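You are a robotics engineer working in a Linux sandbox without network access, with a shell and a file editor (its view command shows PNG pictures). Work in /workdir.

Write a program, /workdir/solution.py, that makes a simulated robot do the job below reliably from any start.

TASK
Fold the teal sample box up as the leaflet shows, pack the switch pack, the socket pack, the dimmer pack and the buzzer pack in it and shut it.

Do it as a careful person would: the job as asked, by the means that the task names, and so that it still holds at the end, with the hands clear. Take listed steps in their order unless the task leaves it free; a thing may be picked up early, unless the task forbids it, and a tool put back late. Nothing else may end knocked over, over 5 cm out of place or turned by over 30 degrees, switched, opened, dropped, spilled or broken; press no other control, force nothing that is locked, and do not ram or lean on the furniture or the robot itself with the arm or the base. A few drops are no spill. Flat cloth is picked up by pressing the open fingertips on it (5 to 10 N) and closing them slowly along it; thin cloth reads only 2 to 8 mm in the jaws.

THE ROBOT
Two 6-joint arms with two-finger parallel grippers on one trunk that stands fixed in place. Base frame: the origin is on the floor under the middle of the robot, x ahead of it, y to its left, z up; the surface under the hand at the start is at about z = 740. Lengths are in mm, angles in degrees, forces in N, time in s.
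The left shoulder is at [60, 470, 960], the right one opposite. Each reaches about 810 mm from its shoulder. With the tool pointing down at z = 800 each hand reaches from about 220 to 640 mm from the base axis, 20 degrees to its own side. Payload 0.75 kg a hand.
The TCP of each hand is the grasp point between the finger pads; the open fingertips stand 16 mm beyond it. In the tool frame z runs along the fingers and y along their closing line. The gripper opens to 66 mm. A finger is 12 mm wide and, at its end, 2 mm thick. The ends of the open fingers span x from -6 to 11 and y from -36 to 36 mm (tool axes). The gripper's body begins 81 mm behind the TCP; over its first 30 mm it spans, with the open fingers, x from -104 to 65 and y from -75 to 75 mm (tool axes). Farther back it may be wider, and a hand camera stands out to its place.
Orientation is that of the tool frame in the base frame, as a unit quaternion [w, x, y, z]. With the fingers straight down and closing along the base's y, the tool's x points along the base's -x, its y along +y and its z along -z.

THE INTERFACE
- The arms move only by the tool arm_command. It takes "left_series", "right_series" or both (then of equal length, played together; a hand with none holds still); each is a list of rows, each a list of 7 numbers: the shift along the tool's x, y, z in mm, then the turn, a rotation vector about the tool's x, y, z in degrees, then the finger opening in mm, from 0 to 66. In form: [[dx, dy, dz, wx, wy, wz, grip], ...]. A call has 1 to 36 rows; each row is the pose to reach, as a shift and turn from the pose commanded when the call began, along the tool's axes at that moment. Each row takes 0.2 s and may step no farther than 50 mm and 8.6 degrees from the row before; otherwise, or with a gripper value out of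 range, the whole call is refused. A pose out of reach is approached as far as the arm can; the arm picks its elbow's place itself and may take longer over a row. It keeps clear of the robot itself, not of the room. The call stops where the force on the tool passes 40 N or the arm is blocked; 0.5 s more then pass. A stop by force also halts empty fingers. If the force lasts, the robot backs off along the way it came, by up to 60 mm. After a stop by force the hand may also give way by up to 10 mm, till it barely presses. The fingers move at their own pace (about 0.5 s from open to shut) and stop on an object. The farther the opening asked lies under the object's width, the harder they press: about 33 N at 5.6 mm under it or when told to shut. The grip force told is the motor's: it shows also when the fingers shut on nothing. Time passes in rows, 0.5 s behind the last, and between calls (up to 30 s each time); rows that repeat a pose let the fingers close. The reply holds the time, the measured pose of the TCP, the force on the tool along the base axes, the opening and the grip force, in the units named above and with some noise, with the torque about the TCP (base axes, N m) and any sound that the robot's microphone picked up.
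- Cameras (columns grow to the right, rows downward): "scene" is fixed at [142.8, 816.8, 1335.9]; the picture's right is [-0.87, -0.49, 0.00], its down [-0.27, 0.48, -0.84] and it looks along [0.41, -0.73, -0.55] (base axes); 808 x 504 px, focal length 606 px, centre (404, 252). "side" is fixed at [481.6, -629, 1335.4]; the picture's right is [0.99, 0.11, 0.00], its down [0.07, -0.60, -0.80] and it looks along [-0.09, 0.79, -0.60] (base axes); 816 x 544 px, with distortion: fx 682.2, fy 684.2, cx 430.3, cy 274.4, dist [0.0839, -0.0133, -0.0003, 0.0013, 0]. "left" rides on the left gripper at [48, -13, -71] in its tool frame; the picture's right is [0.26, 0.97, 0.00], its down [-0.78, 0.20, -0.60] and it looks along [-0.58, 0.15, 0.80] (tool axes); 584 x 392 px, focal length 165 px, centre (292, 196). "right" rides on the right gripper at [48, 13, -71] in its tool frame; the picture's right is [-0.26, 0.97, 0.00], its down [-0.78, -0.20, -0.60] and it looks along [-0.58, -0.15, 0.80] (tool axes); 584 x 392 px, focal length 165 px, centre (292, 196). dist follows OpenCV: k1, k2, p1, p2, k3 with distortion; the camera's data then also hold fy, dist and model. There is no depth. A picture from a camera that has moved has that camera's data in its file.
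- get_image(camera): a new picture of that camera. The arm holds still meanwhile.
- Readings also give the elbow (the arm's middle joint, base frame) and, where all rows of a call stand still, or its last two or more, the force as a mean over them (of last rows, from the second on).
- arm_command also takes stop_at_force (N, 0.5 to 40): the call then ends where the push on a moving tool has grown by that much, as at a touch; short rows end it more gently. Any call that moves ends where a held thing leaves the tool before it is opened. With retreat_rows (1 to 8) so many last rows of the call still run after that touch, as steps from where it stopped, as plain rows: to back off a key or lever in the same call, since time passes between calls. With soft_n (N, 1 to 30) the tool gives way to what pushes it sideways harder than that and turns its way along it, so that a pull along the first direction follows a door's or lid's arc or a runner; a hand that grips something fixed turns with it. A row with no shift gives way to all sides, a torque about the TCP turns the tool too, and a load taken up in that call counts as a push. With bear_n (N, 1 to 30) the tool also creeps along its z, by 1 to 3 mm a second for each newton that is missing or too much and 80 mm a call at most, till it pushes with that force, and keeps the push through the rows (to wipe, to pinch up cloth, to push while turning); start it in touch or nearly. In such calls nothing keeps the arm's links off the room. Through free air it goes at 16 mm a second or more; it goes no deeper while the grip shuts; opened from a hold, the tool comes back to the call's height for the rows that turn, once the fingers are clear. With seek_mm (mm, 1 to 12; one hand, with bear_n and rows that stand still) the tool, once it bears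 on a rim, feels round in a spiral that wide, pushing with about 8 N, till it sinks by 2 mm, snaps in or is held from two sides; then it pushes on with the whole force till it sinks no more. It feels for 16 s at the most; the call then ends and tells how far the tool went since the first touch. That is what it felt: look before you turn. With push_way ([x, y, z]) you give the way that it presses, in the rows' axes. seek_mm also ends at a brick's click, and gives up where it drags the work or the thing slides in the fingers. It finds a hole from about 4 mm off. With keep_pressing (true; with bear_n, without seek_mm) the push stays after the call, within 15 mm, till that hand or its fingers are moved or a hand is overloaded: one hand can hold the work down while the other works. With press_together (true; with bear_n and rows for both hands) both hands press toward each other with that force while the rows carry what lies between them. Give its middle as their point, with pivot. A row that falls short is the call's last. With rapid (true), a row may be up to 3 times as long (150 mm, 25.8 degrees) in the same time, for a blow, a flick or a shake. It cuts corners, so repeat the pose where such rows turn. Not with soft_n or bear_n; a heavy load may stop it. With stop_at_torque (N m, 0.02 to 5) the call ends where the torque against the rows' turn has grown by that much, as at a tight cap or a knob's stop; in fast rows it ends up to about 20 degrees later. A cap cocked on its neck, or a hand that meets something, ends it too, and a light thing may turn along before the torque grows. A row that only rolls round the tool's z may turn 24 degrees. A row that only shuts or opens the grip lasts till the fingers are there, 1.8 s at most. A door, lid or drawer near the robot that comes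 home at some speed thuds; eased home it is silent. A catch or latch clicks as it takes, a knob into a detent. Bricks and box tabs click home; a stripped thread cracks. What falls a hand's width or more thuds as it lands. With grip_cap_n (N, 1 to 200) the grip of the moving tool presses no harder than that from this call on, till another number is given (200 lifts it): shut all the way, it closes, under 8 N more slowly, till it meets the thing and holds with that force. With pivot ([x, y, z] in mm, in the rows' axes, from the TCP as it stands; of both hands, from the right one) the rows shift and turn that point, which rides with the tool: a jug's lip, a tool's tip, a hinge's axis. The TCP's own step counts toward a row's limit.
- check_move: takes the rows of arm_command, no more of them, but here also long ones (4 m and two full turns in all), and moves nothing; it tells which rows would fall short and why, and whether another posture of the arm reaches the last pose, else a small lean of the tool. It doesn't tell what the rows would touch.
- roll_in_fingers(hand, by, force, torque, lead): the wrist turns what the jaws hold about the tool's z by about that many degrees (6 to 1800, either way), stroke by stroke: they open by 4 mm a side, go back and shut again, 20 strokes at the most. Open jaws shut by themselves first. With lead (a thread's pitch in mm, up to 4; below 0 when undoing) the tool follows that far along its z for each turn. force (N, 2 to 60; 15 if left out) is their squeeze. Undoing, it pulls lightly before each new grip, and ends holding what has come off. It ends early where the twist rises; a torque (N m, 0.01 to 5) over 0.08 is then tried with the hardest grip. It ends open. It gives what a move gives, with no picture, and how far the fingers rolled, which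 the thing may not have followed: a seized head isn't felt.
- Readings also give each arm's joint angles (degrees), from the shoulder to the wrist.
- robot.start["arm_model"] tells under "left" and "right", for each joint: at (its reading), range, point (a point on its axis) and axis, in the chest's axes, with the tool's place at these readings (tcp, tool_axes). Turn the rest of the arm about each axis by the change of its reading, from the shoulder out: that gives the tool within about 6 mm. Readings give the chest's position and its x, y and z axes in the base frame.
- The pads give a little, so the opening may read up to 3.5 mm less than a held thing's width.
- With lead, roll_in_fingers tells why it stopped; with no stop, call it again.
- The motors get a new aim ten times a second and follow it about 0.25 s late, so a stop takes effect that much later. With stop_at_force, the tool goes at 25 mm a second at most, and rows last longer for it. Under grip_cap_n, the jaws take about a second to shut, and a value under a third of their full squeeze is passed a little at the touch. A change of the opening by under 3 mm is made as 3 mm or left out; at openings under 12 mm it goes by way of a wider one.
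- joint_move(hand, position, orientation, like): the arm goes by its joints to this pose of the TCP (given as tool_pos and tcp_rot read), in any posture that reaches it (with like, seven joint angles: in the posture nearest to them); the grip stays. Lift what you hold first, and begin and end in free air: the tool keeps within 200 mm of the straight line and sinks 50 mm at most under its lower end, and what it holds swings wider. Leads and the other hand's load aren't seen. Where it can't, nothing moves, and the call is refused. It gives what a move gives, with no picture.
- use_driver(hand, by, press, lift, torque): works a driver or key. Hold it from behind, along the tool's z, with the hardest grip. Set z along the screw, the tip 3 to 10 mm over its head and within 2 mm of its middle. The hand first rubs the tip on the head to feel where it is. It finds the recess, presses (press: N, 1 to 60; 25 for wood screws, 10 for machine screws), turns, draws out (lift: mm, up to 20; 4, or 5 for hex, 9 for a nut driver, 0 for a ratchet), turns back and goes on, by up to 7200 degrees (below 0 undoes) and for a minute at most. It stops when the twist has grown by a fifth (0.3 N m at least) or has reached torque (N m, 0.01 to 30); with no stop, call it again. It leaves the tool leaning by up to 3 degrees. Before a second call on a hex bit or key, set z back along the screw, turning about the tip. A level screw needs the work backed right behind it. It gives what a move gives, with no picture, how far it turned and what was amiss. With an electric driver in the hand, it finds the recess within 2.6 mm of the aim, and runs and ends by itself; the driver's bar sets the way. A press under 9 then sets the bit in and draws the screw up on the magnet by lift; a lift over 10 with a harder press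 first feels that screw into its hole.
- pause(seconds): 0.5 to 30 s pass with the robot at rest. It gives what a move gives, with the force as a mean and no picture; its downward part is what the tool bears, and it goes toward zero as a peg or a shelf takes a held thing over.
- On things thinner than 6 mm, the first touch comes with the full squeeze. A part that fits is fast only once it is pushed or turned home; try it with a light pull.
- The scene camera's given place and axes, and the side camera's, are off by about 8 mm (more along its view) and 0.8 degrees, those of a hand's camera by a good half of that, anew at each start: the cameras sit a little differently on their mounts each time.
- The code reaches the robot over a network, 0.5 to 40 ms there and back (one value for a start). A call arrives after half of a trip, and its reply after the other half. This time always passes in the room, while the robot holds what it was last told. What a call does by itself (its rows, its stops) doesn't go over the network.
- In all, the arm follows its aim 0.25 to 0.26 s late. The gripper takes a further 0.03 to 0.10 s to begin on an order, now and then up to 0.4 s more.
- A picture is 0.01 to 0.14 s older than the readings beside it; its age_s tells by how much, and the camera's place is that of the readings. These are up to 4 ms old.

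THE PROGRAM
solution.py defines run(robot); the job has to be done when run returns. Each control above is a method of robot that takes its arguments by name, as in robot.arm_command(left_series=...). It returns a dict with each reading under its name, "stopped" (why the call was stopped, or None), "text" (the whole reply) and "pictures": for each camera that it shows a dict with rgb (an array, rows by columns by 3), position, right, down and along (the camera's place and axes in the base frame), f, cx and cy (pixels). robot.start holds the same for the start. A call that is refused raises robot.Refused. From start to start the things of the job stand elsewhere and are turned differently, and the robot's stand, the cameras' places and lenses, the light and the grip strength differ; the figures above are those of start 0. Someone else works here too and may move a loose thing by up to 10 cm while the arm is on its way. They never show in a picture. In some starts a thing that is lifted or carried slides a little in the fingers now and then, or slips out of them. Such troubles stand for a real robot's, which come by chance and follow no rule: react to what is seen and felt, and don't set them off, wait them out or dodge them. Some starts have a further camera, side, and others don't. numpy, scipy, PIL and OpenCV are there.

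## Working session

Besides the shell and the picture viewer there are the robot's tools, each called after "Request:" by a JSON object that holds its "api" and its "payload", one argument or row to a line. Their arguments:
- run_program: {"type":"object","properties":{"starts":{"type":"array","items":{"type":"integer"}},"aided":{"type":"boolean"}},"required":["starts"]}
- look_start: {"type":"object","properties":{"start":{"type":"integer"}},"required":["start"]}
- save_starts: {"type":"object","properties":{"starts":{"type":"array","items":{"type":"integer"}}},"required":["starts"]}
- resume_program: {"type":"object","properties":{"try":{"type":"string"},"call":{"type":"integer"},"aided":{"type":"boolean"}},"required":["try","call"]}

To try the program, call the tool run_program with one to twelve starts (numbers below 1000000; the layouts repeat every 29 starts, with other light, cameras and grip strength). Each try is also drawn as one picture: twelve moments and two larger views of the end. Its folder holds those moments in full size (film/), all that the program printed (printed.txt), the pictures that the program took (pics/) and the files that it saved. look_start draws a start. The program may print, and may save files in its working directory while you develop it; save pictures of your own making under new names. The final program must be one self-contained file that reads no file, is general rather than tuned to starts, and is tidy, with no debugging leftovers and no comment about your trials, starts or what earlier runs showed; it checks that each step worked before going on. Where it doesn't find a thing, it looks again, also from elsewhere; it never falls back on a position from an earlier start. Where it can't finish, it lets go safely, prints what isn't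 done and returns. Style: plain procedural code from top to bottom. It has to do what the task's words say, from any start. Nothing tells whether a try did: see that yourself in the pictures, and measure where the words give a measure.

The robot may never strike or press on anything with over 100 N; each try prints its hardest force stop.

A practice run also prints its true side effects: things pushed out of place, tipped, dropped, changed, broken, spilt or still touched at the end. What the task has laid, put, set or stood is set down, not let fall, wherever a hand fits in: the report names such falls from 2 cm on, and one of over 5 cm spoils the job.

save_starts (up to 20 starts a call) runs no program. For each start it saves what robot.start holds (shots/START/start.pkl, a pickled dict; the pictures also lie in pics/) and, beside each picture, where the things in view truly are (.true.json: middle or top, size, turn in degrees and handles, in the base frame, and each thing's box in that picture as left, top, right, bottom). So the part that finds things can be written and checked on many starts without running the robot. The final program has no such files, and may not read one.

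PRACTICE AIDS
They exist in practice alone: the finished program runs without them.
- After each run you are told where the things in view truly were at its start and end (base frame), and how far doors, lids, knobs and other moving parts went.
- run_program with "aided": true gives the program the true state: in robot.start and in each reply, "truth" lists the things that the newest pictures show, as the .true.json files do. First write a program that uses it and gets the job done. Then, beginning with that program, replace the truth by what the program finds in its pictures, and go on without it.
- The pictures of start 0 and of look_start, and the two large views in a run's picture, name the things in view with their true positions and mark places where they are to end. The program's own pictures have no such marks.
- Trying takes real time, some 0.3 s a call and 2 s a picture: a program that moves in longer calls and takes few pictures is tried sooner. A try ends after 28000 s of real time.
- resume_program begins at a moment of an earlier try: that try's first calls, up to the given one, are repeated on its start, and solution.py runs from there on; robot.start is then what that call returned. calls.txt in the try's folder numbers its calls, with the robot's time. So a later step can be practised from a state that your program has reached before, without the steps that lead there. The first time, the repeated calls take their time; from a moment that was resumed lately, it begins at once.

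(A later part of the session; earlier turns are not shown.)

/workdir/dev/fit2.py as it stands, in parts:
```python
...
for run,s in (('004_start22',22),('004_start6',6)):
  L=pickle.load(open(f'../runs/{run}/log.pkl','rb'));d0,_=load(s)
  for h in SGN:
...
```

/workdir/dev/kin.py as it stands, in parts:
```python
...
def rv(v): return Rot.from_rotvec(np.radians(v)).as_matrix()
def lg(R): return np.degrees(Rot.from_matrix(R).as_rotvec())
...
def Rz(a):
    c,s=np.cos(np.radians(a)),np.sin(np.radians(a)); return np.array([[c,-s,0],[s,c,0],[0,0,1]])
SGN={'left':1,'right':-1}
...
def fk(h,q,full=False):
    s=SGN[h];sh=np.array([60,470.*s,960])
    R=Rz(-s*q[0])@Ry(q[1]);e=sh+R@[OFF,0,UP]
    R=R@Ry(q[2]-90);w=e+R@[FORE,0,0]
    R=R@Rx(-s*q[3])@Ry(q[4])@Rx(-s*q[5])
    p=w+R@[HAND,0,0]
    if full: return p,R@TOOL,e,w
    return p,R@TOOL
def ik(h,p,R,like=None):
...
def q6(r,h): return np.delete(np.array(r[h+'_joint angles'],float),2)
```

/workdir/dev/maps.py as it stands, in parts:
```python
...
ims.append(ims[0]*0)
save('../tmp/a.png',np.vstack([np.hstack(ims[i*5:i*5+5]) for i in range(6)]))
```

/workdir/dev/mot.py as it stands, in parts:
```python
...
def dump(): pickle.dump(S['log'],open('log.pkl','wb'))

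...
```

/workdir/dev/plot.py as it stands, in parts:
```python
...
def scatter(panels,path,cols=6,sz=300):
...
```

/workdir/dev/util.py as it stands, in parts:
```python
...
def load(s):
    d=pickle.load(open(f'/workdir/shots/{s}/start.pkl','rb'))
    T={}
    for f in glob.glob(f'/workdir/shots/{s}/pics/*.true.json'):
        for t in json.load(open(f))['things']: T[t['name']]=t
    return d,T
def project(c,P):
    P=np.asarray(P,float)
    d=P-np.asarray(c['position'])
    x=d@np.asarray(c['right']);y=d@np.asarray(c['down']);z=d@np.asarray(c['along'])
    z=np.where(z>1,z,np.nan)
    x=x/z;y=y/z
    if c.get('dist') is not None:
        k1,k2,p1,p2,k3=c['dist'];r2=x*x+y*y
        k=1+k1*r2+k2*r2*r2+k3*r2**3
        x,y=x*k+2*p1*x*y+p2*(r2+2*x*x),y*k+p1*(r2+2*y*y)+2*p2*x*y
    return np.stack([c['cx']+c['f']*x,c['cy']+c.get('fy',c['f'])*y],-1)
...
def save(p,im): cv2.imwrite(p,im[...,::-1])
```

Request:
{"api": "run_program", "payload": {
  "starts": [22,44],
  "aided": true
}}

```text
start 22: the program ran to its end; ended at 282 s after 109 calls; force stops 0; side effects: none; picture: runs/008_start22/film.png
truly, at the start (base frame, mm): teal sample box middle [428.0, 41.0, 741.0], turned 14.0 degrees; switch pack middle [501.0, -218.0, 755.0], turned -112.0 degrees; teal sample box inside top [428.0, 43.0, 743.0], turned 14.0 degrees; socket pack middle [313.0, -176.0, 755.0], turned 165.0 degrees; dimmer pack middle [417.0, -245.0, 755.0], turned -53.0 degrees; buzzer pack middle [458.0, -336.0, 755.0], turned -139.0 degrees; teal sample box left side middle [322.0, 14.0, 741.0], turned to -0.0 degrees (shut 90.0, open 0.0); teal sample box left back ear middle [299.0, 105.0, 741.0], turned to 0.0 degrees (shut 90.0, open 0.0); teal sample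 box left front ear middle [346.0, -78.0, 741.0], turned to -0.0 degrees (shut 90.0, open 0.0); teal sample box back wall middle [405.0, 133.0, 741.0], turned to -0.0 degrees (shut 90.0, open 0.0); teal sample box front wall middle [452.0, -50.0, 741.0], turned to -0.0 degrees (shut 90.0, open 0.0); teal sample box left lid wing middle [287.0, 197.0, 741.0], turned to 0.0 degrees (shut 90.0, open 0.0); teal sample box wall top middle [459.0, -78.0, 741.0], turned to -0.0 degrees (shut 90.0, open 0.0); teal sample box inner wall middle [466.0, -105.0, 741.0], turned to -0.0 degrees (shut 90.0, open 0.0); teal sample box lid middle [383.0, 219.0, 741.0], turned to -0.0 degrees (shut 90.0, open 0.0); teal sample box right side middle [534.0, 68.0, 741.0], turned to -0.0 degrees (shut 90.0, open 0.0)
truly, at the end (base frame, mm): teal sample box middle [428.0, 41.0, 742.0], turned 14.0 degrees; switch pack middle [501.0, -218.0, 755.0], turned -112.0 degrees; teal sample box inside top [428.0, 43.0, 743.0], turned 14.0 degrees; socket pack middle [313.0, -176.0, 755.0], turned 165.0 degrees; dimmer pack middle [417.0, -245.0, 755.0], turned -53.0 degrees; buzzer pack middle [458.0, -336.0, 755.0], turned -139.0 degrees; teal sample box left front ear middle [346.0, -78.0, 742.0], turned to -0.0 degrees (shut 90.0, open 0.0); teal sample box wall top middle [459.0, -78.0, 741.0], turned to -0.0 degrees (shut 90.0, open 0.0); teal sample box inner wall middle [465.0, -105.0, 741.0], turned to -0.0 degrees (shut 90.0, open 0.0); teal sample box front wall middle [451.0, -50.0, 742.0], turned to -0.0 degrees (shut 90.0, open 0.0); teal sample box left side middle [322.0, 14.0, 742.0], turned to 0.0 degrees (shut 90.0, open 0.0); teal sample box right front ear middle [557.0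, -24.0, 742.0], turned to 0.0 degrees (shut 90.0, open 0.0); teal sample box lid flap middle [361.0, 300.0, 742.0], turned to -0.0 degrees (shut 90.0, open 0.0); teal sample box right side middle [534.0, 68.0, 742.0], turned to 0.0 degrees (shut 90.0, open 0.0); teal sample box left back ear middle [299.0, 105.0, 742.0], turned to 0.0 degrees (shut 90.0, open 0.0); teal sample box back wall middle [405.0, 132.0, 741.0], turned to -0.0 degrees (shut 90.0, open 0.0)
truly, parts that move: teal sample box left side turns from 90 (shut) to 0 (open) degrees: -0 at the start, -0 to -0 on the way, 0 at the end; teal sample box left back ear turns from 90 (shut) to 0 (open) degrees: 0 at the start, 0 to 0 on the way, 0 at the end; teal sample box left front ear turns from 90 (shut) to 0 (open) degrees: -0 at the start, -0 to -0 on the way, -0 at the end; teal sample box back wall turns from 90 (shut) to 0 (open) degrees: -0 at the start, -0 to -0 on the way, -0 at the end; teal sample box front wall turns from 90 (shut) to 0 (open) degrees: -0 at the start, -0 to -0 on the way, -0 at the end; teal sample box left lid wing turns from 90 (shut) to 0 (open) degrees: 0 at the start, 0 to 0 on the way, 0 at the end; teal sample box wall top turns from 90 (shut) to 0 (open) degrees: -0 at the start, -0 to -0 on the way, -0 at the end; teal sample box inner wall turns from 90 (shut) to 0 (open) degrees: -0 at the start, -0 to -0 on the way, -0 at the end
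 TRUE ([428.0, 41.0, 741.0], 14.0, 0)

start 44: the program ran to its end; ended at 289 s after 110 calls; force stops 0; side effects: none; picture: runs/008_start44/film.png
truly, at the start (base frame, mm): teal sample box middle [428.0, 32.0, 741.0], turned 34.0 degrees; switch pack middle [422.0, -308.0, 755.0], turned 155.0 degrees; teal sample box inside top [427.0, 33.0, 743.0], turned 34.0 degrees; socket pack middle [342.0, -206.0, 755.0], turned -26.0 degrees; dimmer pack middle [493.0, -193.0, 755.0], turned -6.0 degrees; buzzer pack middle [269.0, -98.0, 755.0], turned -138.0 degrees; teal sample box left back ear middle [286.0, 50.0, 741.0], turned to 0.0 degrees (shut 90.0, open 0.0); teal sample box back wall middle [376.0, 111.0, 741.0], turned to -0.0 degrees (shut 90.0, open 0.0); teal sample box left side middle [337.0, -28.0, 741.0], turned to -0.0 degrees (shut 90.0, open 0.0); teal sample box left lid wing middle [243.0, 133.0, 741.0], turned to 0.0 degrees (shut 90.0, open 0.0); teal sample box lid middle [327.0, 185.0, 741.0], turned to -0.0 degrees (shut 90.0, open 0.0); teal sample box front wall middle [480.0, -47.0, 741.0], turned to -0.0 degrees (shut 90.0, open 0.0); teal sample box left front ear middle [390.0, -107.0, 741.0], turned to -0.0 degrees (shut 90.0, open 0.0); teal sample box right back ear middle [467.0, 170.0, 741.0], turned to 0.0 degrees (shut 90.0, open 0.0); teal sample box right side middle [519.0, 92.0, 741.0], turned to -0.0 degrees (shut 90.0, open 0.0); teal sample box wall top middle [496.0, -70.0, 741.0], turned to -0.0 degrees (shut 90.0, open 0.0)
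truly, at the end (base frame, mm): teal sample box middle [426.0, 31.0, 742.0], turned 34.0 degrees; switch pack middle [422.0, -308.0, 755.0], turned 155.0 degrees; teal sample box inside top [425.0, 32.0, 743.0], turned 34.0 degrees; socket pack middle [342.0, -206.0, 755.0], turned -26.0 degrees; dimmer pack middle [493.0, -193.0, 755.0], turned -6.0 degrees; buzzer pack middle [269.0, -98.0, 755.0], turned -138.0 degrees; teal sample box left front ear middle [387.0, -109.0, 742.0], turned to 0.0 degrees (shut 90.0, open 0.0); teal sample box inner wall middle [509.0, -95.0, 741.0], turned to 0.0 degrees (shut 90.0, open 0.0); teal sample box wall top middle [493.0, -71.0, 741.0], turned to 0.0 degrees (shut 90.0, open 0.0); teal sample box front wall middle [478.0, -48.0, 742.0], turned to -0.0 degrees (shut 90.0, open 0.0); teal sample box left side middle [335.0, -29.0, 742.0], turned to 0.0 degrees (shut 90.0, open 0.0); teal sample box right front ear middle [569.0, 12.0, 742.0], turned to 0.0 degrees (shut 90.0, open 0.0); teal sample box right side middle [516.0, 91.0, 742.0], turned to 0.0 degrees (shut 90.0, open 0.0); teal sample box lid flap middle [278.0, 254.0, 742.0], turned to -0.0 degrees (shut 90.0, open 0.0); teal sample box left back ear middle [283.0, 49.0, 742.0], turned to 0.0 degrees (shut 90.0, open 0.0); teal sample box right lid wing middle [404.0, 240.0, 742.0], turned to 0.0 degrees (shut 90.0, open 0.0)
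truly, parts that move: teal sample box left back ear turns from 90 (shut) to 0 (open) degrees: 0 at the start, 0 to 0 on the way, 0 at the end; teal sample box back wall turns from 90 (shut) to 0 (open) degrees: -0 at the start, -0 to -0 on the way, -0 at the end; teal sample box left side turns from 90 (shut) to 0 (open) degrees: -0 at the start, -0 to -0 on the way, 0 at the end; teal sample box left lid wing turns from 90 (shut) to 0 (open) degrees: 0 at the start, 0 to 0 on the way, 0 at the end; teal sample box lid turns from 90 (shut) to 0 (open) degrees: -0 at the start, -0 to -0 on the way, 0 at the end; teal sample box front wall turns from 90 (shut) to 0 (open) degrees: -0 at the start, -0 to -0 on the way, -0 at the end; teal sample box left front ear turns from 90 (shut) to 0 (open) degrees: -0 at the start, -0 to -0 on the way, 0 at the end; teal sample box right back ear turns from 90 (shut) to 0 (open) degrees: 0 at the start, 0 to 0 on the way, 0 at the end
 TRUE ([428.0, 32.0, 741.0], 34.0, 0)
```

```bash
cd /workdir/dev; cat > v1.py <<'EOF'
from kin import *; from util import *
from scipy.ndimage import map_coordinates
np.set_printoptions(precision=2,suppress=True,linewidth=160)
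HALF=[(0,-175),(29,-175),(30,-178),(61,-178),(62,-175),(79,-175),(79,-119),(83,-119),(85.5,-124),(123,-124),(133,-105),(134,-66),(134,66),(133,103),(123,121),(85.5,121),(82,119),(80,124),(91,128),(102,138),(112,153),(121,173),(121,226),(80,241),(80,247),(74,247),(63,289),(0,289)]
def outline(H):
    H=np.array(H,float);return np.vstack([H,H[-2:0:-1]*[-1,1]])
def samples(poly,step=5):
    P=[];Tn=[];I=[]
    for i,(a,b) in enumerate(zip(poly,np.roll(poly,-1,0))):
        L=np.linalg.norm(b-a)
        if L<8: continue
        n=int((L-4)/step)+1
        for t in (np.arange(n)+.5)/n: s=(2+t*(L-4))/L;P.append(a+(b-a)*s);Tn.append((b-a)/L);I.append((i,s))
    return np.array(P),np.array(Tn),np.array(I)
def teal(rgb):
    f=cv2.GaussianBlur(rgb.astype(np.float32),(0,0),0.7);return (f[...,1]+f[...,2])/2-f[...,0]-np.maximum(0,f[...,2]-f[...,1]-15)*1.5,f.max(2)
def pr(R,t,P,c):
    X=(P-t)@R;z=np.where(X[:,2]>5,X[:,2],np.nan);return np.stack([c['cx']-.5+c['f']*X[:,0]/z,c['cy']-.5+c['f']*X[:,1]/z],1)
def track(c,R,t,poly,z=3.0,ranges=(30,20,10,5,3,3)):
    L,V=teal(c['rgb']);P2,T2,I=samples(poly);P=np.c_[P2,np.full(len(P2),z)];Tn=np.c_[T2,np.zeros(len(P2))];N3=np.cross(Tn,[0,0,1.])
    for rg in ranges:
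        u=pr(R,t,P,c);d=pr(R,t,P+Tn*.5,c)-u;n=np.stack([d[:,1],-d[:,0]],1);n/=np.linalg.norm(n,axis=1)[:,None];n*=np.sign(((pr(R,t,P+N3*.5,c)-u)*n).sum(1))[:,None]
        ok=np.isfinite(n).all(1)&(u[:,0]>5)&(u[:,0]<578)&(u[:,1]>5)&(u[:,1]<386)
        s=np.arange(-rg-4,rg+4.01,.5);pts=u[ok,None]+n[ok,None]*s[:,None]
        l=map_coordinates(L,[pts[...,1],pts[...,0]],order=1,mode='nearest');v=map_coordinates(V,[pts[...,1],pts[...,0]],order=1,mode='nearest')
        g=l[:,6:-10]-l[:,10:-6];good=(l[:,:-16]>25)&(l[:,16:]<0.4*l[:,:-16])&(v[:,16:]>0.35*v[:,:-16]);g=np.where(good,g,0)
        k=np.clip(g.argmax(1),1,g.shape[1]-2);ii=np.arange(len(k));a,b,e=g[ii,k-1],g[ii,k],g[ii,k+1];f=(a>0)&(b>8)&(e>0)&(b>=a)&(b>=e)
        off=s[8:-8][k]+.25*(a-e)/np.where(f,a-2*b+e-1e-6,1)
        idx=np.flatnonzero(ok)[f];tg=u[idx]+n[idx]*off[f,None];nn=n[idx]
        if len(idx)<20: return None
        for it in range(4):
            r=((pr(R,t,P[idx],c)-tg)*nn).sum(1);J=np.zeros((len(r),6))
            for j in range(6):
                dx=np.zeros(6);dx[j]=.01;J[:,j]=(((pr(rv(dx[3:])@R,t+dx[:3],P[idx],c)-tg)*nn).sum(1)-r)/.01
            w=1/(1+(r/(rg/6))**2);H=J.T@(J*w[:,None])+np.eye(6)*.01;dx=-np.linalg.solve(H,J.T@(w*r));R=rv(dx[3:])@R;t=t+dx[:3]
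    return dict(R=R,t=t,P=P[idx],tg=tg,n=nn,r=r,I=I[idx],cov=np.linalg.inv(H),N3=N3[idx])
def boxpose(truth):
    T={t['name']:t for t in truth};b=T['teal sample box'];return np.array([*b['centre'][:2],740.]),Rz(b['yaw'])
if __name__=='__main__':
    out=[];ims=[]
    for run in ('008_start22','008_start44'):
        for i,l in enumerate(pickle.load(open(f'../runs/{run}/log.pkl','rb'))):
            c=l['pic']
            try: o,B=boxpose(l['truth'])
            except KeyError: pass
            R0=B.T@np.column_stack([c['right'],c['down'],c['along']]);R0=Rot.from_matrix(R0).as_matrix();t0=B.T@(c['position']-o)
            f=track(c,R0,t0,outline(HALF))
            if f is None: continue
            f.update(run=run,l=l,o=o,B=B);out.append(f)
            if i%6==0: print(run,i,len(f['r']),np.round(np.median(np.abs(f['r'])),2),B@(f['t']-t0),B@lg(f['R']@R0.T),np.sqrt(np.diag(f['cov'])))
    pickle.dump(out,open('../tmp/fits.pkl','wb'))
    # mean ortho picture
    res=0.4;xs=np.arange(0,150,res);ys=np.arange(300,-190,-res);X,Y=np.meshgrid(xs,ys);acc=np.zeros(X.shape+(3,));W=np.zeros(X.shape)
    for f in out:
      if np.median(np.abs(f['r']))>0.6: continue
      for sg in (1,-1):
        c=f['l']['pic'];P=np.stack([sg*X.ravel(),Y.ravel(),np.full(X.size,3.)],1);u=np.nan_to_num(pr(f['R'],f['t'],P,c),nan=-9).astype(np.float32).reshape(X.shape+(2,))
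        im=cv2.remap(c['rgb'],u[...,0],u[...,1],cv2.INTER_CUBIC);d=np.linalg.norm(P-f['t'],axis=1).reshape(X.shape)
        w=(u[...,0]>3)*(u[...,0]<580)*(u[...,1]>3)*(u[...,1]<150)*(f['t'][2]/d**2*100)**4;acc+=im*w[...,None];W+=w
    im=(acc/(W[...,None]+1e-12)).astype(np.uint8)
    for p in HALF: cv2.circle(im,(int(p[0]/res),int((300-p[1])/res)),2,(255,0,0),-1)
    for x in range(0,150,20): cv2.putText(im,str(x),(int(x/res),12),0,.4,(255,255,0));cv2.line(im,(int(x/res),0),(int(x/res),20),(255,255,0))
    for y in range(-180,300,20): cv2.putText(im,str(y),(12,int((300-y)/res)+4),0,.4,(255,255,0));cv2.line(im,(0,int((300-y)/res)),(10,int((300-y)/res)),(255,255,0))
    save('../tmp/a.png',cv2.resize(np.hstack([im[:612],im[612:1224]]),None,fx=1.8,fy=1.8,interpolation=cv2.INTER_CUBIC))
EOF
python3 v1.py
```

```text
008_start22 0 153 0.11 [ 2.07  1.82 -8.25] [ 0.86  0.7  -0.71] [1.29 0.43 0.87 0.12 0.14 0.17]
008_start22 6 91 0.17 [ 3.84  7.83 -0.6 ] [-0.85  0.88 -2.2 ] [1.09 1.65 1.79 0.22 0.41 0.39]
008_start22 12 89 0.25 [-4.77 -5.21 -7.32] [ 0.38 -0.69 -0.11] [0.68 0.4  0.17 0.1  0.16 0.07]
008_start22 18 148 0.18 [ 1.14  2.47 -7.84] [ 0.26 -0.59 -0.33] [0.73 0.38 0.36 0.07 0.21 0.08]
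008_start22 24 188 0.17 [-6.55  0.02 -2.62] [ 0.91 -0.3  -0.44] [0.3  0.22 0.61 0.07 0.13 0.07]
008_start22 30 82 0.16 [-17.18   7.03   0.6 ] [ 0.64 -0.43  0.25] [1.99 2.86 2.21 0.41 0.74 0.67]
008_start22 36 157 0.22 [-3.03  1.38 -0.65] [ 0.9  -0.48 -0.36] [0.67 0.47 0.64 0.12 0.16 0.07]
008_start22 42 106 0.15 [-7.35 17.2   7.64] [-0.09  0.78 -1.52] [0.94 1.41 2.28 0.21 0.46 0.24]
008_start44 0 162 0.25 [-5.36  6.65 -1.04] [ 2.43  0.3  -2.73] [0.84 0.31 0.38 0.07 0.2  0.08]
008_start44 6 121 0.22 [-6.26 -1.28 -4.66] [ 0.57 -0.29 -2.83] [1.25 0.54 0.94 0.17 0.24 0.18]
008_start44 12 119 0.22 [6.64 0.3  1.72] [ 3.37 -0.39 -1.48] [0.76 0.52 0.45 0.06 0.2  0.12]
008_start44 18 28 0.32 [   7.03 -121.65   41.81] [ 46.57  -3.8  -10.76] [9.31 7.93 3.82 2.53 2.95 0.57]
008_start44 24 41 0.17 [-3.07  3.41  2.13] [-0.57  0.22  1.67] [1.7  2.05 2.77 0.76 1.03 1.05]
008_start44 30 59 0.23 [-0.71 -3.98  1.28] [-0.1  -1.07  1.1 ] [2.65 2.8  1.92 0.49 0.92 0.84]
008_start44 36 166 0.24 [ 1.08 -1.39 -3.78] [-1.09 -0.26 -0.52] [0.49 0.35 0.46 0.07 0.13 0.06]
008_start44 42 82 0.29 [13.74  3.95  8.82] [-1.49  3.67 -1.51] [1.73 1.31 2.13 0.54 0.51 0.35]
```

View /workdir/tmp/a.png

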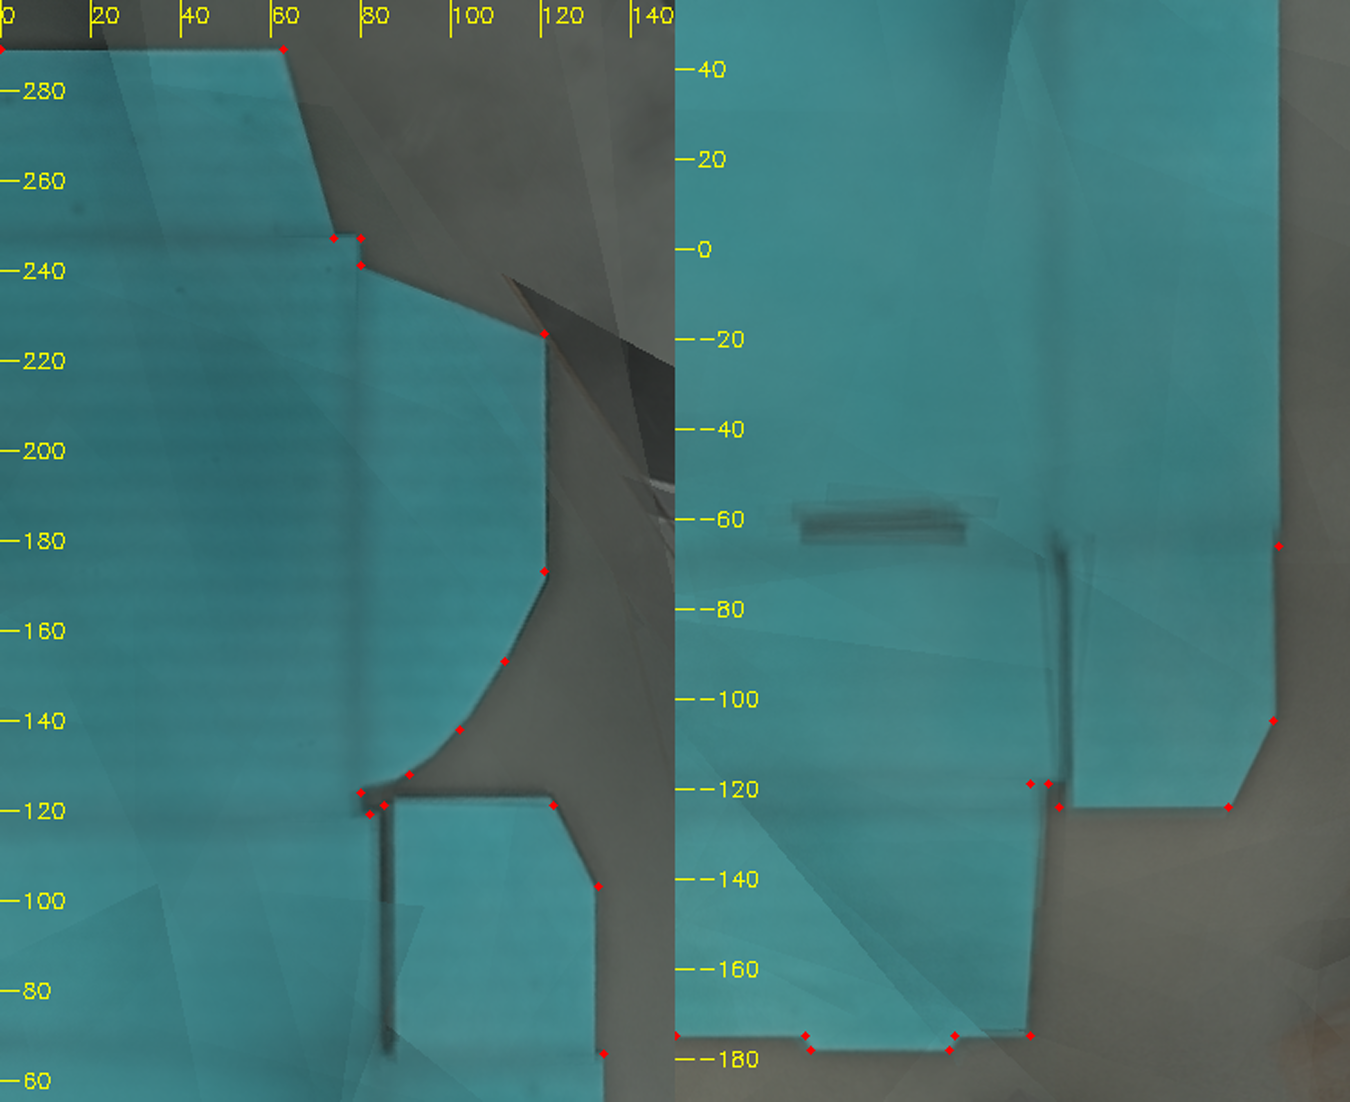

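```bash
cd /workdir/dev; cat > v2.py <<'EOF'
from v1 import *
HALF=np.array([(0,-175),(29,-175),(30,-178),(61,-178),(62,-175),(79,-175),(81,-126),(81,-119),(84,-119),(87.5,-124.5),(123,-124.5),(133,-105),(133,-66),(134,-66),(134,66),(132.5,66),(132.5,103),(122.5,123),(87.5,123),(84,119),(80,119),(80,124),(88,127),(96,132),(103,139),(112,153),(121.5,171),(121.5,225),(80,241),(80,248),(74,248),(63,289),(0,289)],float)
F=pickle.load(open('../tmp/fits.pkl','rb'))
F=[f for f in F if len(f['r'])>110 and np.median(np.abs(f['r']))<0.4]
for it in range(5):
    poly=outline(HALF);n=len(HALF);H=np.eye(2*n)*0.3;g=np.zeros(2*n);rs=[]
    for f in F:
        c=f['l']['pic'];k=track(c,f['R'],f['t'],poly,ranges=(4,3))
        if k is None: continue
        f.update(k);P=f['P'];fn=lambda R,t,P:((pr(R,t,P,c)-f['tg'])*f['n']).sum(1);r=fn(f['R'],f['t'],P);rs.append(r)
        Jc=np.stack([(fn(rv(d[3:])@f['R'],f['t']+d[:3],P)-r)/.01 for d in np.eye(6)*.01],1)
        Jx=np.stack([(fn(f['R'],f['t'],P+d)-r)/.01 for d in np.eye(3)[:2]*.01],1);Jv=np.zeros((len(r),2*n))
        for m,(i,s) in enumerate(f['I']):
            for v,w in ((int(i),1-s),((int(i)+1)%len(poly),s)):
                sg=1 if v<n else -1;vv=v if v<n else 2*n-2-v;Jv[m,2*vv]+=w*sg*Jx[m,0];Jv[m,2*vv+1]+=w*Jx[m,1]
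        w=1/(1+(r/.5)**2);A=Jc.T@(Jc*w[:,None]);Bm=Jc.T@(Jv*w[:,None]);H+=Jv.T@(Jv*w[:,None])-Bm.T@np.linalg.solve(A,Bm);g+=Jv.T@(w*r)-Bm.T@np.linalg.solve(A,Jc.T@(w*r))
    for j in (0,2*n-2,1,2*n-1): H[j,j]+=1e6
    H+=np.eye(2*n)*3
    HALF-=np.linalg.solve(H,g).reshape(-1,2);print(np.median(np.abs(np.concatenate(rs))))
print(np.round(HALF,1).tolist())
EOF
python3 v2.py
cat > v3.py <<'EOF'
from v1 import *
def fit_line(g,a,b,rg):
    d=(b-a)/np.linalg.norm(b-a);n=np.array([d[1],-d[0]]);t=np.linspace(0,1,max(6,int(np.linalg.norm(b-a))))[:,None];s=np.arange(-rg-1,rg+1.01,.25)
    p=(a+(b-a)*t)[:,None]+n*s[:,None];v=map_coordinates(g,[p[...,1],p[...,0]],order=1);gr=v[:,8:]-v[:,:-8];k=np.clip(gr.argmax(1),1,gr.shape[1]-2);i=np.arange(len(k))
    A,Bq,C=gr[i,k-1],gr[i,k],gr[i,k+1];off=s[4:-4][k]+np.clip(.125*(A-C)/(A-2*Bq+C-1e-6),-.25,.25);w=np.clip(Bq,0,40)
    X=np.c_[np.ones(len(t)),t];co=np.array([np.median(off),0])
    for it in range(6): ww=w/(1+((off-X@co)/.4)**2)+1e-6;co=np.linalg.solve(X.T@(X*ww[:,None]),X.T@(ww*off))
    return a+n*co[0],b+n*(co[0]+co[1])
def cross(l,m):
    H=lambda p:np.r_[p,1];x=np.cross(np.cross(H(l[0]),H(l[1])),np.cross(H(m[0]),H(m[1])));return x[:2]/x[2]
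def corners(rgb,h):
    if h=='right': rgb=rgb[:,::-1]
    v=cv2.GaussianBlur(rgb.max(2).astype(np.float32),(0,0),.7);out=[]
    for A0,B,C,D in (((236,152),(0,11),(-28,72),(-70,9)),((346,180),(-6,12),(2,62),(55,31))):
        A0=np.array(A0,float);B,C,D=(np.array(x,float) for x in (B,C,D));segs=[(D,0*D),(0*B,B),(B,C)] if A0[0]<292 else [(C,B),(B,0*B),(0*D,D)]
        P=[];N=[]
        for a,b in segs:
            d=(b-a)/np.linalg.norm(b-a);L=min(np.linalg.norm(b-a),35)
            for t in np.linspace(1,L-1,12): P.append((a+d*t) if np.linalg.norm(a)<np.linalg.norm(b) else b-d*t);N.append([d[1],-d[0]])
        P=np.array(P);N=np.array(N);G=np.mgrid[-26:27,-26:27].reshape(2,-1).T+A0;S_=lambda q:np.log(map_coordinates(v,[q[...,1],q[...,0]],order=1)+15)
        sc=np.clip(S_(G[:,None]+P+2.5*N)-S_(G[:,None]+P-2.5*N),-.2,.5).mean(1);A=G[sc.argmax()]
        ls=[]
        for a,b in segs:
            l=(A+a+(b-a)*.08,A+a+(b-a)*.92) if np.linalg.norm(b-a)>20 else (A+a+(b-a)*.2,A+a+(b-a)*.8)
            for rg in (6 if np.linalg.norm(b-a)>20 else 3,2): l=fit_line(v,*l,rg)
            ls.append(l)
        if A0[0]>292: ls=ls[::-1]
        out.append((cross(ls[0],ls[1]),cross(ls[1],ls[2]),cross(ls[0],ls[2]),ls,sc.max()))
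    return out
if __name__=='__main__':
    ims=[];R=np.array([[.2563,.9666,0],[-.7759,.2057,-.5964],[-.5765,.1528,.8027]]).T;rows=[]
    for s in range(29):
      for h in SGN:
        d,T=load(s);rgb=d['pictures'][h]['rgb'];o=corners(rgb,h);row=[]
        for k in range(3):
            r=[R@np.r_[(o[j][k]-[291.5,195.5])/164.8,1] for j in range(2)];x=np.linalg.lstsq(np.c_[-r[0],r[1]],[0,66,0],rcond=None)[0];row+=list((r[0]*x[0]+r[1]*x[1])/2)
        rows.append(row+[o[0][4],o[1][4]])
        if len(ims)<12:
            im=(rgb if h=='left' else rgb[:,::-1])[125:265,150:420];im=cv2.resize((255*(im/255.)**.6).astype(np.uint8),None,fx=2,fy=2)
            for j in range(2):
                for l in o[j][3]: cv2.line(im,*[tuple(np.round((p-[150,125]+.5)*2-.5).astype(int)) for p in l],(255,0,0))
            ims.append(im)
    rows=np.array(rows);print('mean',np.median(rows,0)+[48,-12.7,-71]*3 .__index__() if 0 else np.mean(rows[:,:9],0)+np.tile([48,-12.7,-71],3),'sd',rows.std(0));print('B-A',np.median(rows[:,3:6]-rows[:,:3],0),np.std(rows[:,3:6]-rows[:,:3],0),'X-A',np.median(rows[:,6:9]-rows[:,:3],0),np.std(rows[:,6:9]-rows[:,:3],0),rows[:,9:].min(0))
    save('../tmp/a.png',np.vstack([np.hstack(ims[i:i+3]) for i in range(0,9,3)]))
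EOF
python3 v3.py
```

```text
0.1415756699443959
0.07167161286671773
0.06105370110326372
0.05930071133139804
0.05882686827509849
[[-0.0, -175.0], [29.0, -175.0], [30.0, -178.0], [61.0, -178.0], [62.0, -175.1], [78.5, -175.0], [81.5, -126.0], [81.0, -119.0], [85.0, -118.6], [88.5, -126.5], [122.3, -126.5], [132.4, -106.3], [132.3, -66.0], [134.2, -66.0], [134.2, 66.0], [132.3, 66.0], [132.3, 102.8], [122.3, 123.0], [87.5, 123.0], [84.0, 119.0], [80.0, 119.0], [79.7, 124.9], [88.2, 127.1], [95.8, 132.0], [103.2, 139.5], [112.4, 153.0], [121.7, 171.2], [121.7, 224.1], [79.9, 240.7], [80.0, 248.0], [74.7, 248.2], [63.1, 289.0], [-0.0, 289.0]]
mean [ 9.16 -0.47 15.1  -1.08 -0.38 15.23  2.36  0.15 35.33] sd [3.86 2.83 3.81 3.86 2.87 3.8  4.13 3.03 3.74 0.01 0.01]
B-A [-10.24   0.16   0.26] [0.28 0.29 0.72] X-A [-6.8   0.58 20.41] [0.41 0.29 0.95] [0.46 0.42]
```

View /workdir/tmp/a.png

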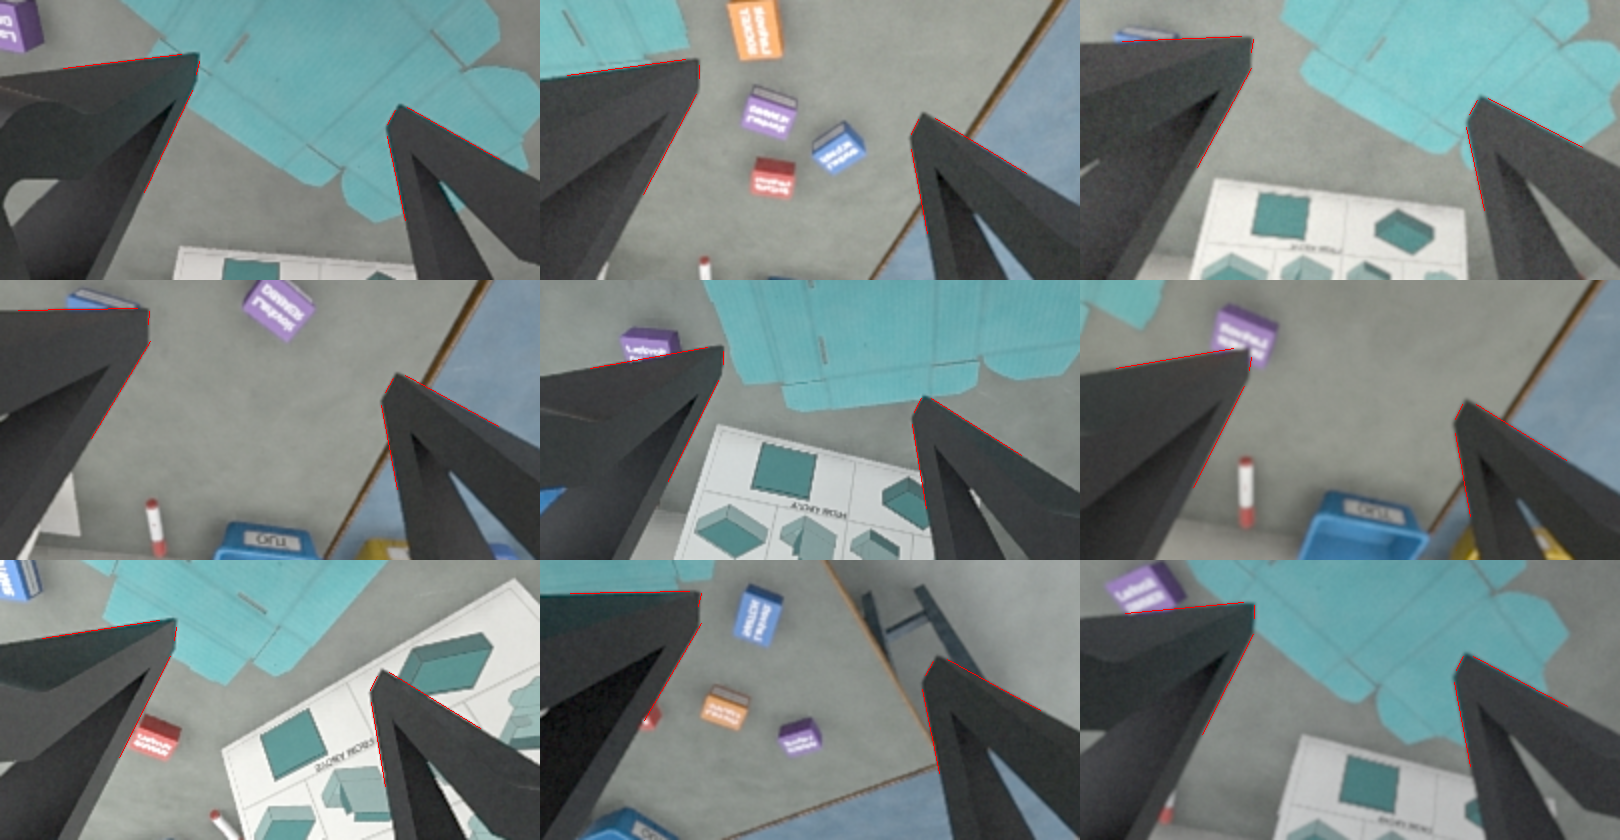

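```bash
cd /workdir/dev
cat > v4.py <<'EOF'
from v3 import *; from plot import scatter
from scipy.optimize import least_squares
HALF=[[0,-175],[29,-175],[30,-178],[61,-178],[62,-175],[78.5,-175],[81.5,-126],[81.5,-119],[85,-119],[88.5,-126.5],[122.3,-126.5],[132.3,-106.3],[132.3,-66],[134.2,-66],[134.2,66],[132.3,66],[132.3,102.8],[122.3,123],[87.5,123],[84,119],[80,119],[79.7,124.9],[88.2,127.1],[95.8,132],[103.2,139.5],[112.4,153],[121.7,171.2],[121.7,224.1],[79.9,240.7],[80,248],[74.7,248.2],[63.1,289],[0,289]]
RC=np.array([[.2563,.9666,0],[-.7759,.2057,-.5964],[-.5765,.1528,.8027]]).T
def mount(rgb,h):
    o=corners(rgb,h);m=0
    for k,ref in ((0,[8.9,0,16]),(1,[-1.3,0,16])):
        r=[RC@np.r_[(o[j][k]-[291.5,195.5])/164.8,1] for j in range(2)];x=np.linalg.lstsq(np.c_[-r[0],r[1]],[0,66.5,0],rcond=None)[0];m=m+(np.array(ref)-(r[0]*x[0]+r[1]*x[1])/2)*(.65,.35)[k]
    R=Rot.from_matrix(RC).as_matrix()
    if h=='right': m=m*[1,-1,1];R=np.diag([1,-1,1])@R@np.diag([-1,1,1])
    return m,R
def grav(h,q):
    def U(q):
        p,R,e,w=fk(h,q,True);return 9.81e-3*(0.8*(e[2]+960)/2+1.2*(e[2]+w[2])/2+0.9*(w[2]+R[2,2]*85-R[2,0]*8))
    return np.array([-(U(q+d)-U(q-d))/np.radians(.02) for d in np.eye(6)*.01])
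if __name__=='__main__':
  F=pickle.load(open('../tmp/fits.pkl','rb'));P=[]
  for run in ('008_start22','008_start44'):
    for h in SGN:
        G=[f for f in F if f['run']==run and f['l']['cam']==h]
        ms=[mount(f['l']['pic']['rgb'],h)[0] for f in G if f['l']['r'][h+'_width']>65];m=np.median(ms,0);Rm=mount(G[0]['l']['pic']['rgb'],h)[1];print(run,h,'mount',m,np.median(np.abs(ms-m),0))
        D=[]
        for f in G:
            k=track(f['l']['pic'],f['R'],f['t'],outline(HALF),ranges=(8,4,3))
            if k is None or len(k['r'])<70 or np.median(np.abs(k['r']))>.2: continue
            q=q6(f['l']['r'],h);D.append((q,f['o']+f['B']@k['t'],f['B']@k['R'],np.linalg.cholesky(np.linalg.inv(k['cov']*.3**2+np.diag([.3,.3,.3,.05,.05,.05])**2)).T,f['B'],grav(h,q),f['o']))
        for mode in (0,1,2):
            def res(x,raw=False):
                out=[]
                for q,t,R,L,B,tau,o in D:
                    p,Rt=fk(h,q+x[:6]+(mode>0)*x[6:12]*tau+(mode>1)*x[12:18]*np.tanh(tau/.05));Rb=Rz(x[23]);t1=o+Rb@(t-o)+[x[21],x[22],0]
                    e=np.r_[B.T@(p+Rt@m-t1),B.T@lg(Rt@rv(x[18:21])@Rm@(Rb@R).T)];out.append(np.r_[p-(t1-Rb@R@(rv(x[18:21])@Rm).T@m),e[3:]] if raw else L@e)
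                return np.array(out) if raw else np.r_[np.concatenate(out),x[:6]/3,x[6:12]/3,x[12:18]/2,x[18:21]/.4,x[21:]/.4]
            x=least_squares(res,np.zeros(24),loss='soft_l1').x;e=res(x,True)
            print(' mode',mode,len(D),'off',x[:6],'c',x[6:12],'bl',x[12:18],'cam',x[18:21],'\n    rms',np.sqrt((e**2).mean(0)),'med',np.median(np.abs(e),0))
        dq=np.array([ik(h,t-R@Rm.T@m,R@Rm.T,q)-q for q,t,R,*_ in D]);tau=np.array([d[5] for d in D])
        for j in range(6): P.append((f'{h[0]}{j}',[(tau[:,j] if j else [d[0][0] for d in D],dq[:,j])]))
  scatter(P,'../tmp/a.png',sz=260)
EOF
python3 v4.py
```

```text
008_start22 left mount [ 50.33  -9.56 -64.33] [0.03 0.02 0.02]
 mode 0 18 off [ 0.25  0.02  0.17 -0.51 -0.78  0.47] c [-0. -0.  0.  0. -0.  0.] bl [-0.  0.  0.  0. -0. -0.] cam [-0.1   0.17  0.33] 
    rms [0.57 0.75 1.69 0.45 0.14 0.16] med [0.39 0.62 0.45 0.06 0.06 0.07]
 mode 1 18 off [ 0.27 -0.35  0.04 -0.55 -0.91  0.42] c [-0.    0.02  0.1  -0.22 -0.12 -1.23] bl [-0.  0. -0. -0. -0.  0.] cam [-0.11  0.23  0.19] 
    rms [0.54 0.72 1.7  0.42 0.12 0.13] med [0.32 0.61 0.28 0.04 0.04 0.05]
 mode 2 18 off [ 0.28 -0.23 -0.02 -0.56 -0.88  0.43] c [ 0.    0.02  0.11 -0.02  0.18  0.44] bl [-0.   -0.1  -0.01 -0.06 -0.1  -0.13] cam [-0.14  0.25  0.2 ] 
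    rms [0.5  0.68 1.7  0.41 0.12 0.12] med [0.33 0.51 0.22 0.01 0.04 0.07]
008_start22 right mount [ 54.27  13.75 -70.72] [0.05 0.03 0.19]
 mode 0 22 off [ 0.44  0.12  0.09 -0.48 -1.26  0.96] c [-0.  0.  0.  0.  0. -0.] bl [-0.  0.  0.  0. -0.  0.] cam [ 0.05 -0.15 -0.21] 
    rms [0.53 0.31 0.55 0.05 0.09 0.05] med [0.41 0.19 0.28 0.03 0.04 0.03]
 mode 1 22 off [ 0.45 -0.13  0.62 -0.49 -1.26  0.97] c [-0.    0.03 -0.14 -0.07  0.06  0.2 ] bl [-0. -0. -0. -0. -0.  0.] cam [ 0.05 -0.14 -0.2 ] 
    rms [0.5  0.29 0.53 0.05 0.1  0.05] med [0.34 0.2  0.28 0.02 0.04 0.03]
 mode 2 22 off [ 0.45 -0.1   0.44 -0.49 -1.26  0.97] c [-0.    0.03 -0.14 -0.15  0.05  0.58] bl [-0.   -0.04  0.19  0.02  0.   -0.02] cam [ 0.05 -0.14 -0.2 ] 
    rms [0.5  0.29 0.53 0.05 0.1  0.05] med [0.33 0.19 0.29 0.03 0.04 0.03]
008_start44 left mount [ 53.67 -11.8  -74.15] [0.08 0.04 0.08]
 mode 0 20 off [ 0.18  0.53 -0.13 -3.29  1.73  1.02] c [ 0.  0.  0. -0. -0. -0.] bl [ 0.  0. -0. -0.  0. -0.] cam [-0.34 -0.22  0.43] 
    rms [0.75 0.72 0.73 0.09 0.14 0.09] med [0.53 0.65 0.36 0.09 0.12 0.06]
 mode 1 20 off [ 0.16  0.48 -0.29 -3.29  1.69  0.98] c [-0.   -0.    0.07  0.11 -0.08 -0.03] bl [-0. -0.  0.  0. -0. -0.] cam [-0.34 -0.21  0.39] 
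    rms [0.75 0.73 0.71 0.09 0.14 0.09] med [0.52 0.63 0.41 0.08 0.11 0.05]
 mode 2 20 off [ 0.19  0.37 -0.25 -3.31  1.7   1.01] c [ 0.   -0.    0.07  0.05  0.54 -0.1 ] bl [-0.    0.16 -0.11  0.01 -0.16  0.02] cam [-0.37 -0.2   0.37] 
    rms [0.73 0.68 0.71 0.09 0.13 0.07] med [0.39 0.63 0.39 0.06 0.11 0.04]
008_start44 right mount [ 46.02  14.74 -67.73] [0.04 0.04 0.1 ]
 mode 0 21 off [-0.53 -0.23  0.32 -0.1   1.31  1.18] c [ 0. -0. -0.  0.  0.  0.] bl [ 0. -0. -0. -0. -0.  0.] cam [ 0.16  0.17 -0.71] 
    rms [3.5  2.73 5.04 0.08 1.77 0.06] med [0.46 0.56 0.36 0.05 0.08 0.04]
 mode 1 21 off [-0.55 -0.5   0.75 -0.08  1.33  1.19] c [-0.    0.03 -0.1   0.11  0.    0.  ] bl [ 0.  0.  0.  0. -0.  0.] cam [ 0.16  0.17 -0.72] 
    rms [3.5  2.74 5.02 0.07 1.77 0.06] med [0.42 0.61 0.41 0.03 0.09 0.04]
 mode 2 21 off [-0.54 -0.37  0.56 -0.08  1.33  1.23] c [ 0.    0.03 -0.12 -0.07  0.22  0.92] bl [-0.   -0.16  0.24  0.05 -0.05 -0.06] cam [ 0.15  0.17 -0.75] 
    rms [3.52 2.76 5.02 0.07 1.76 0.06] med [0.45 0.58 0.38 0.04 0.09 0.03]
```

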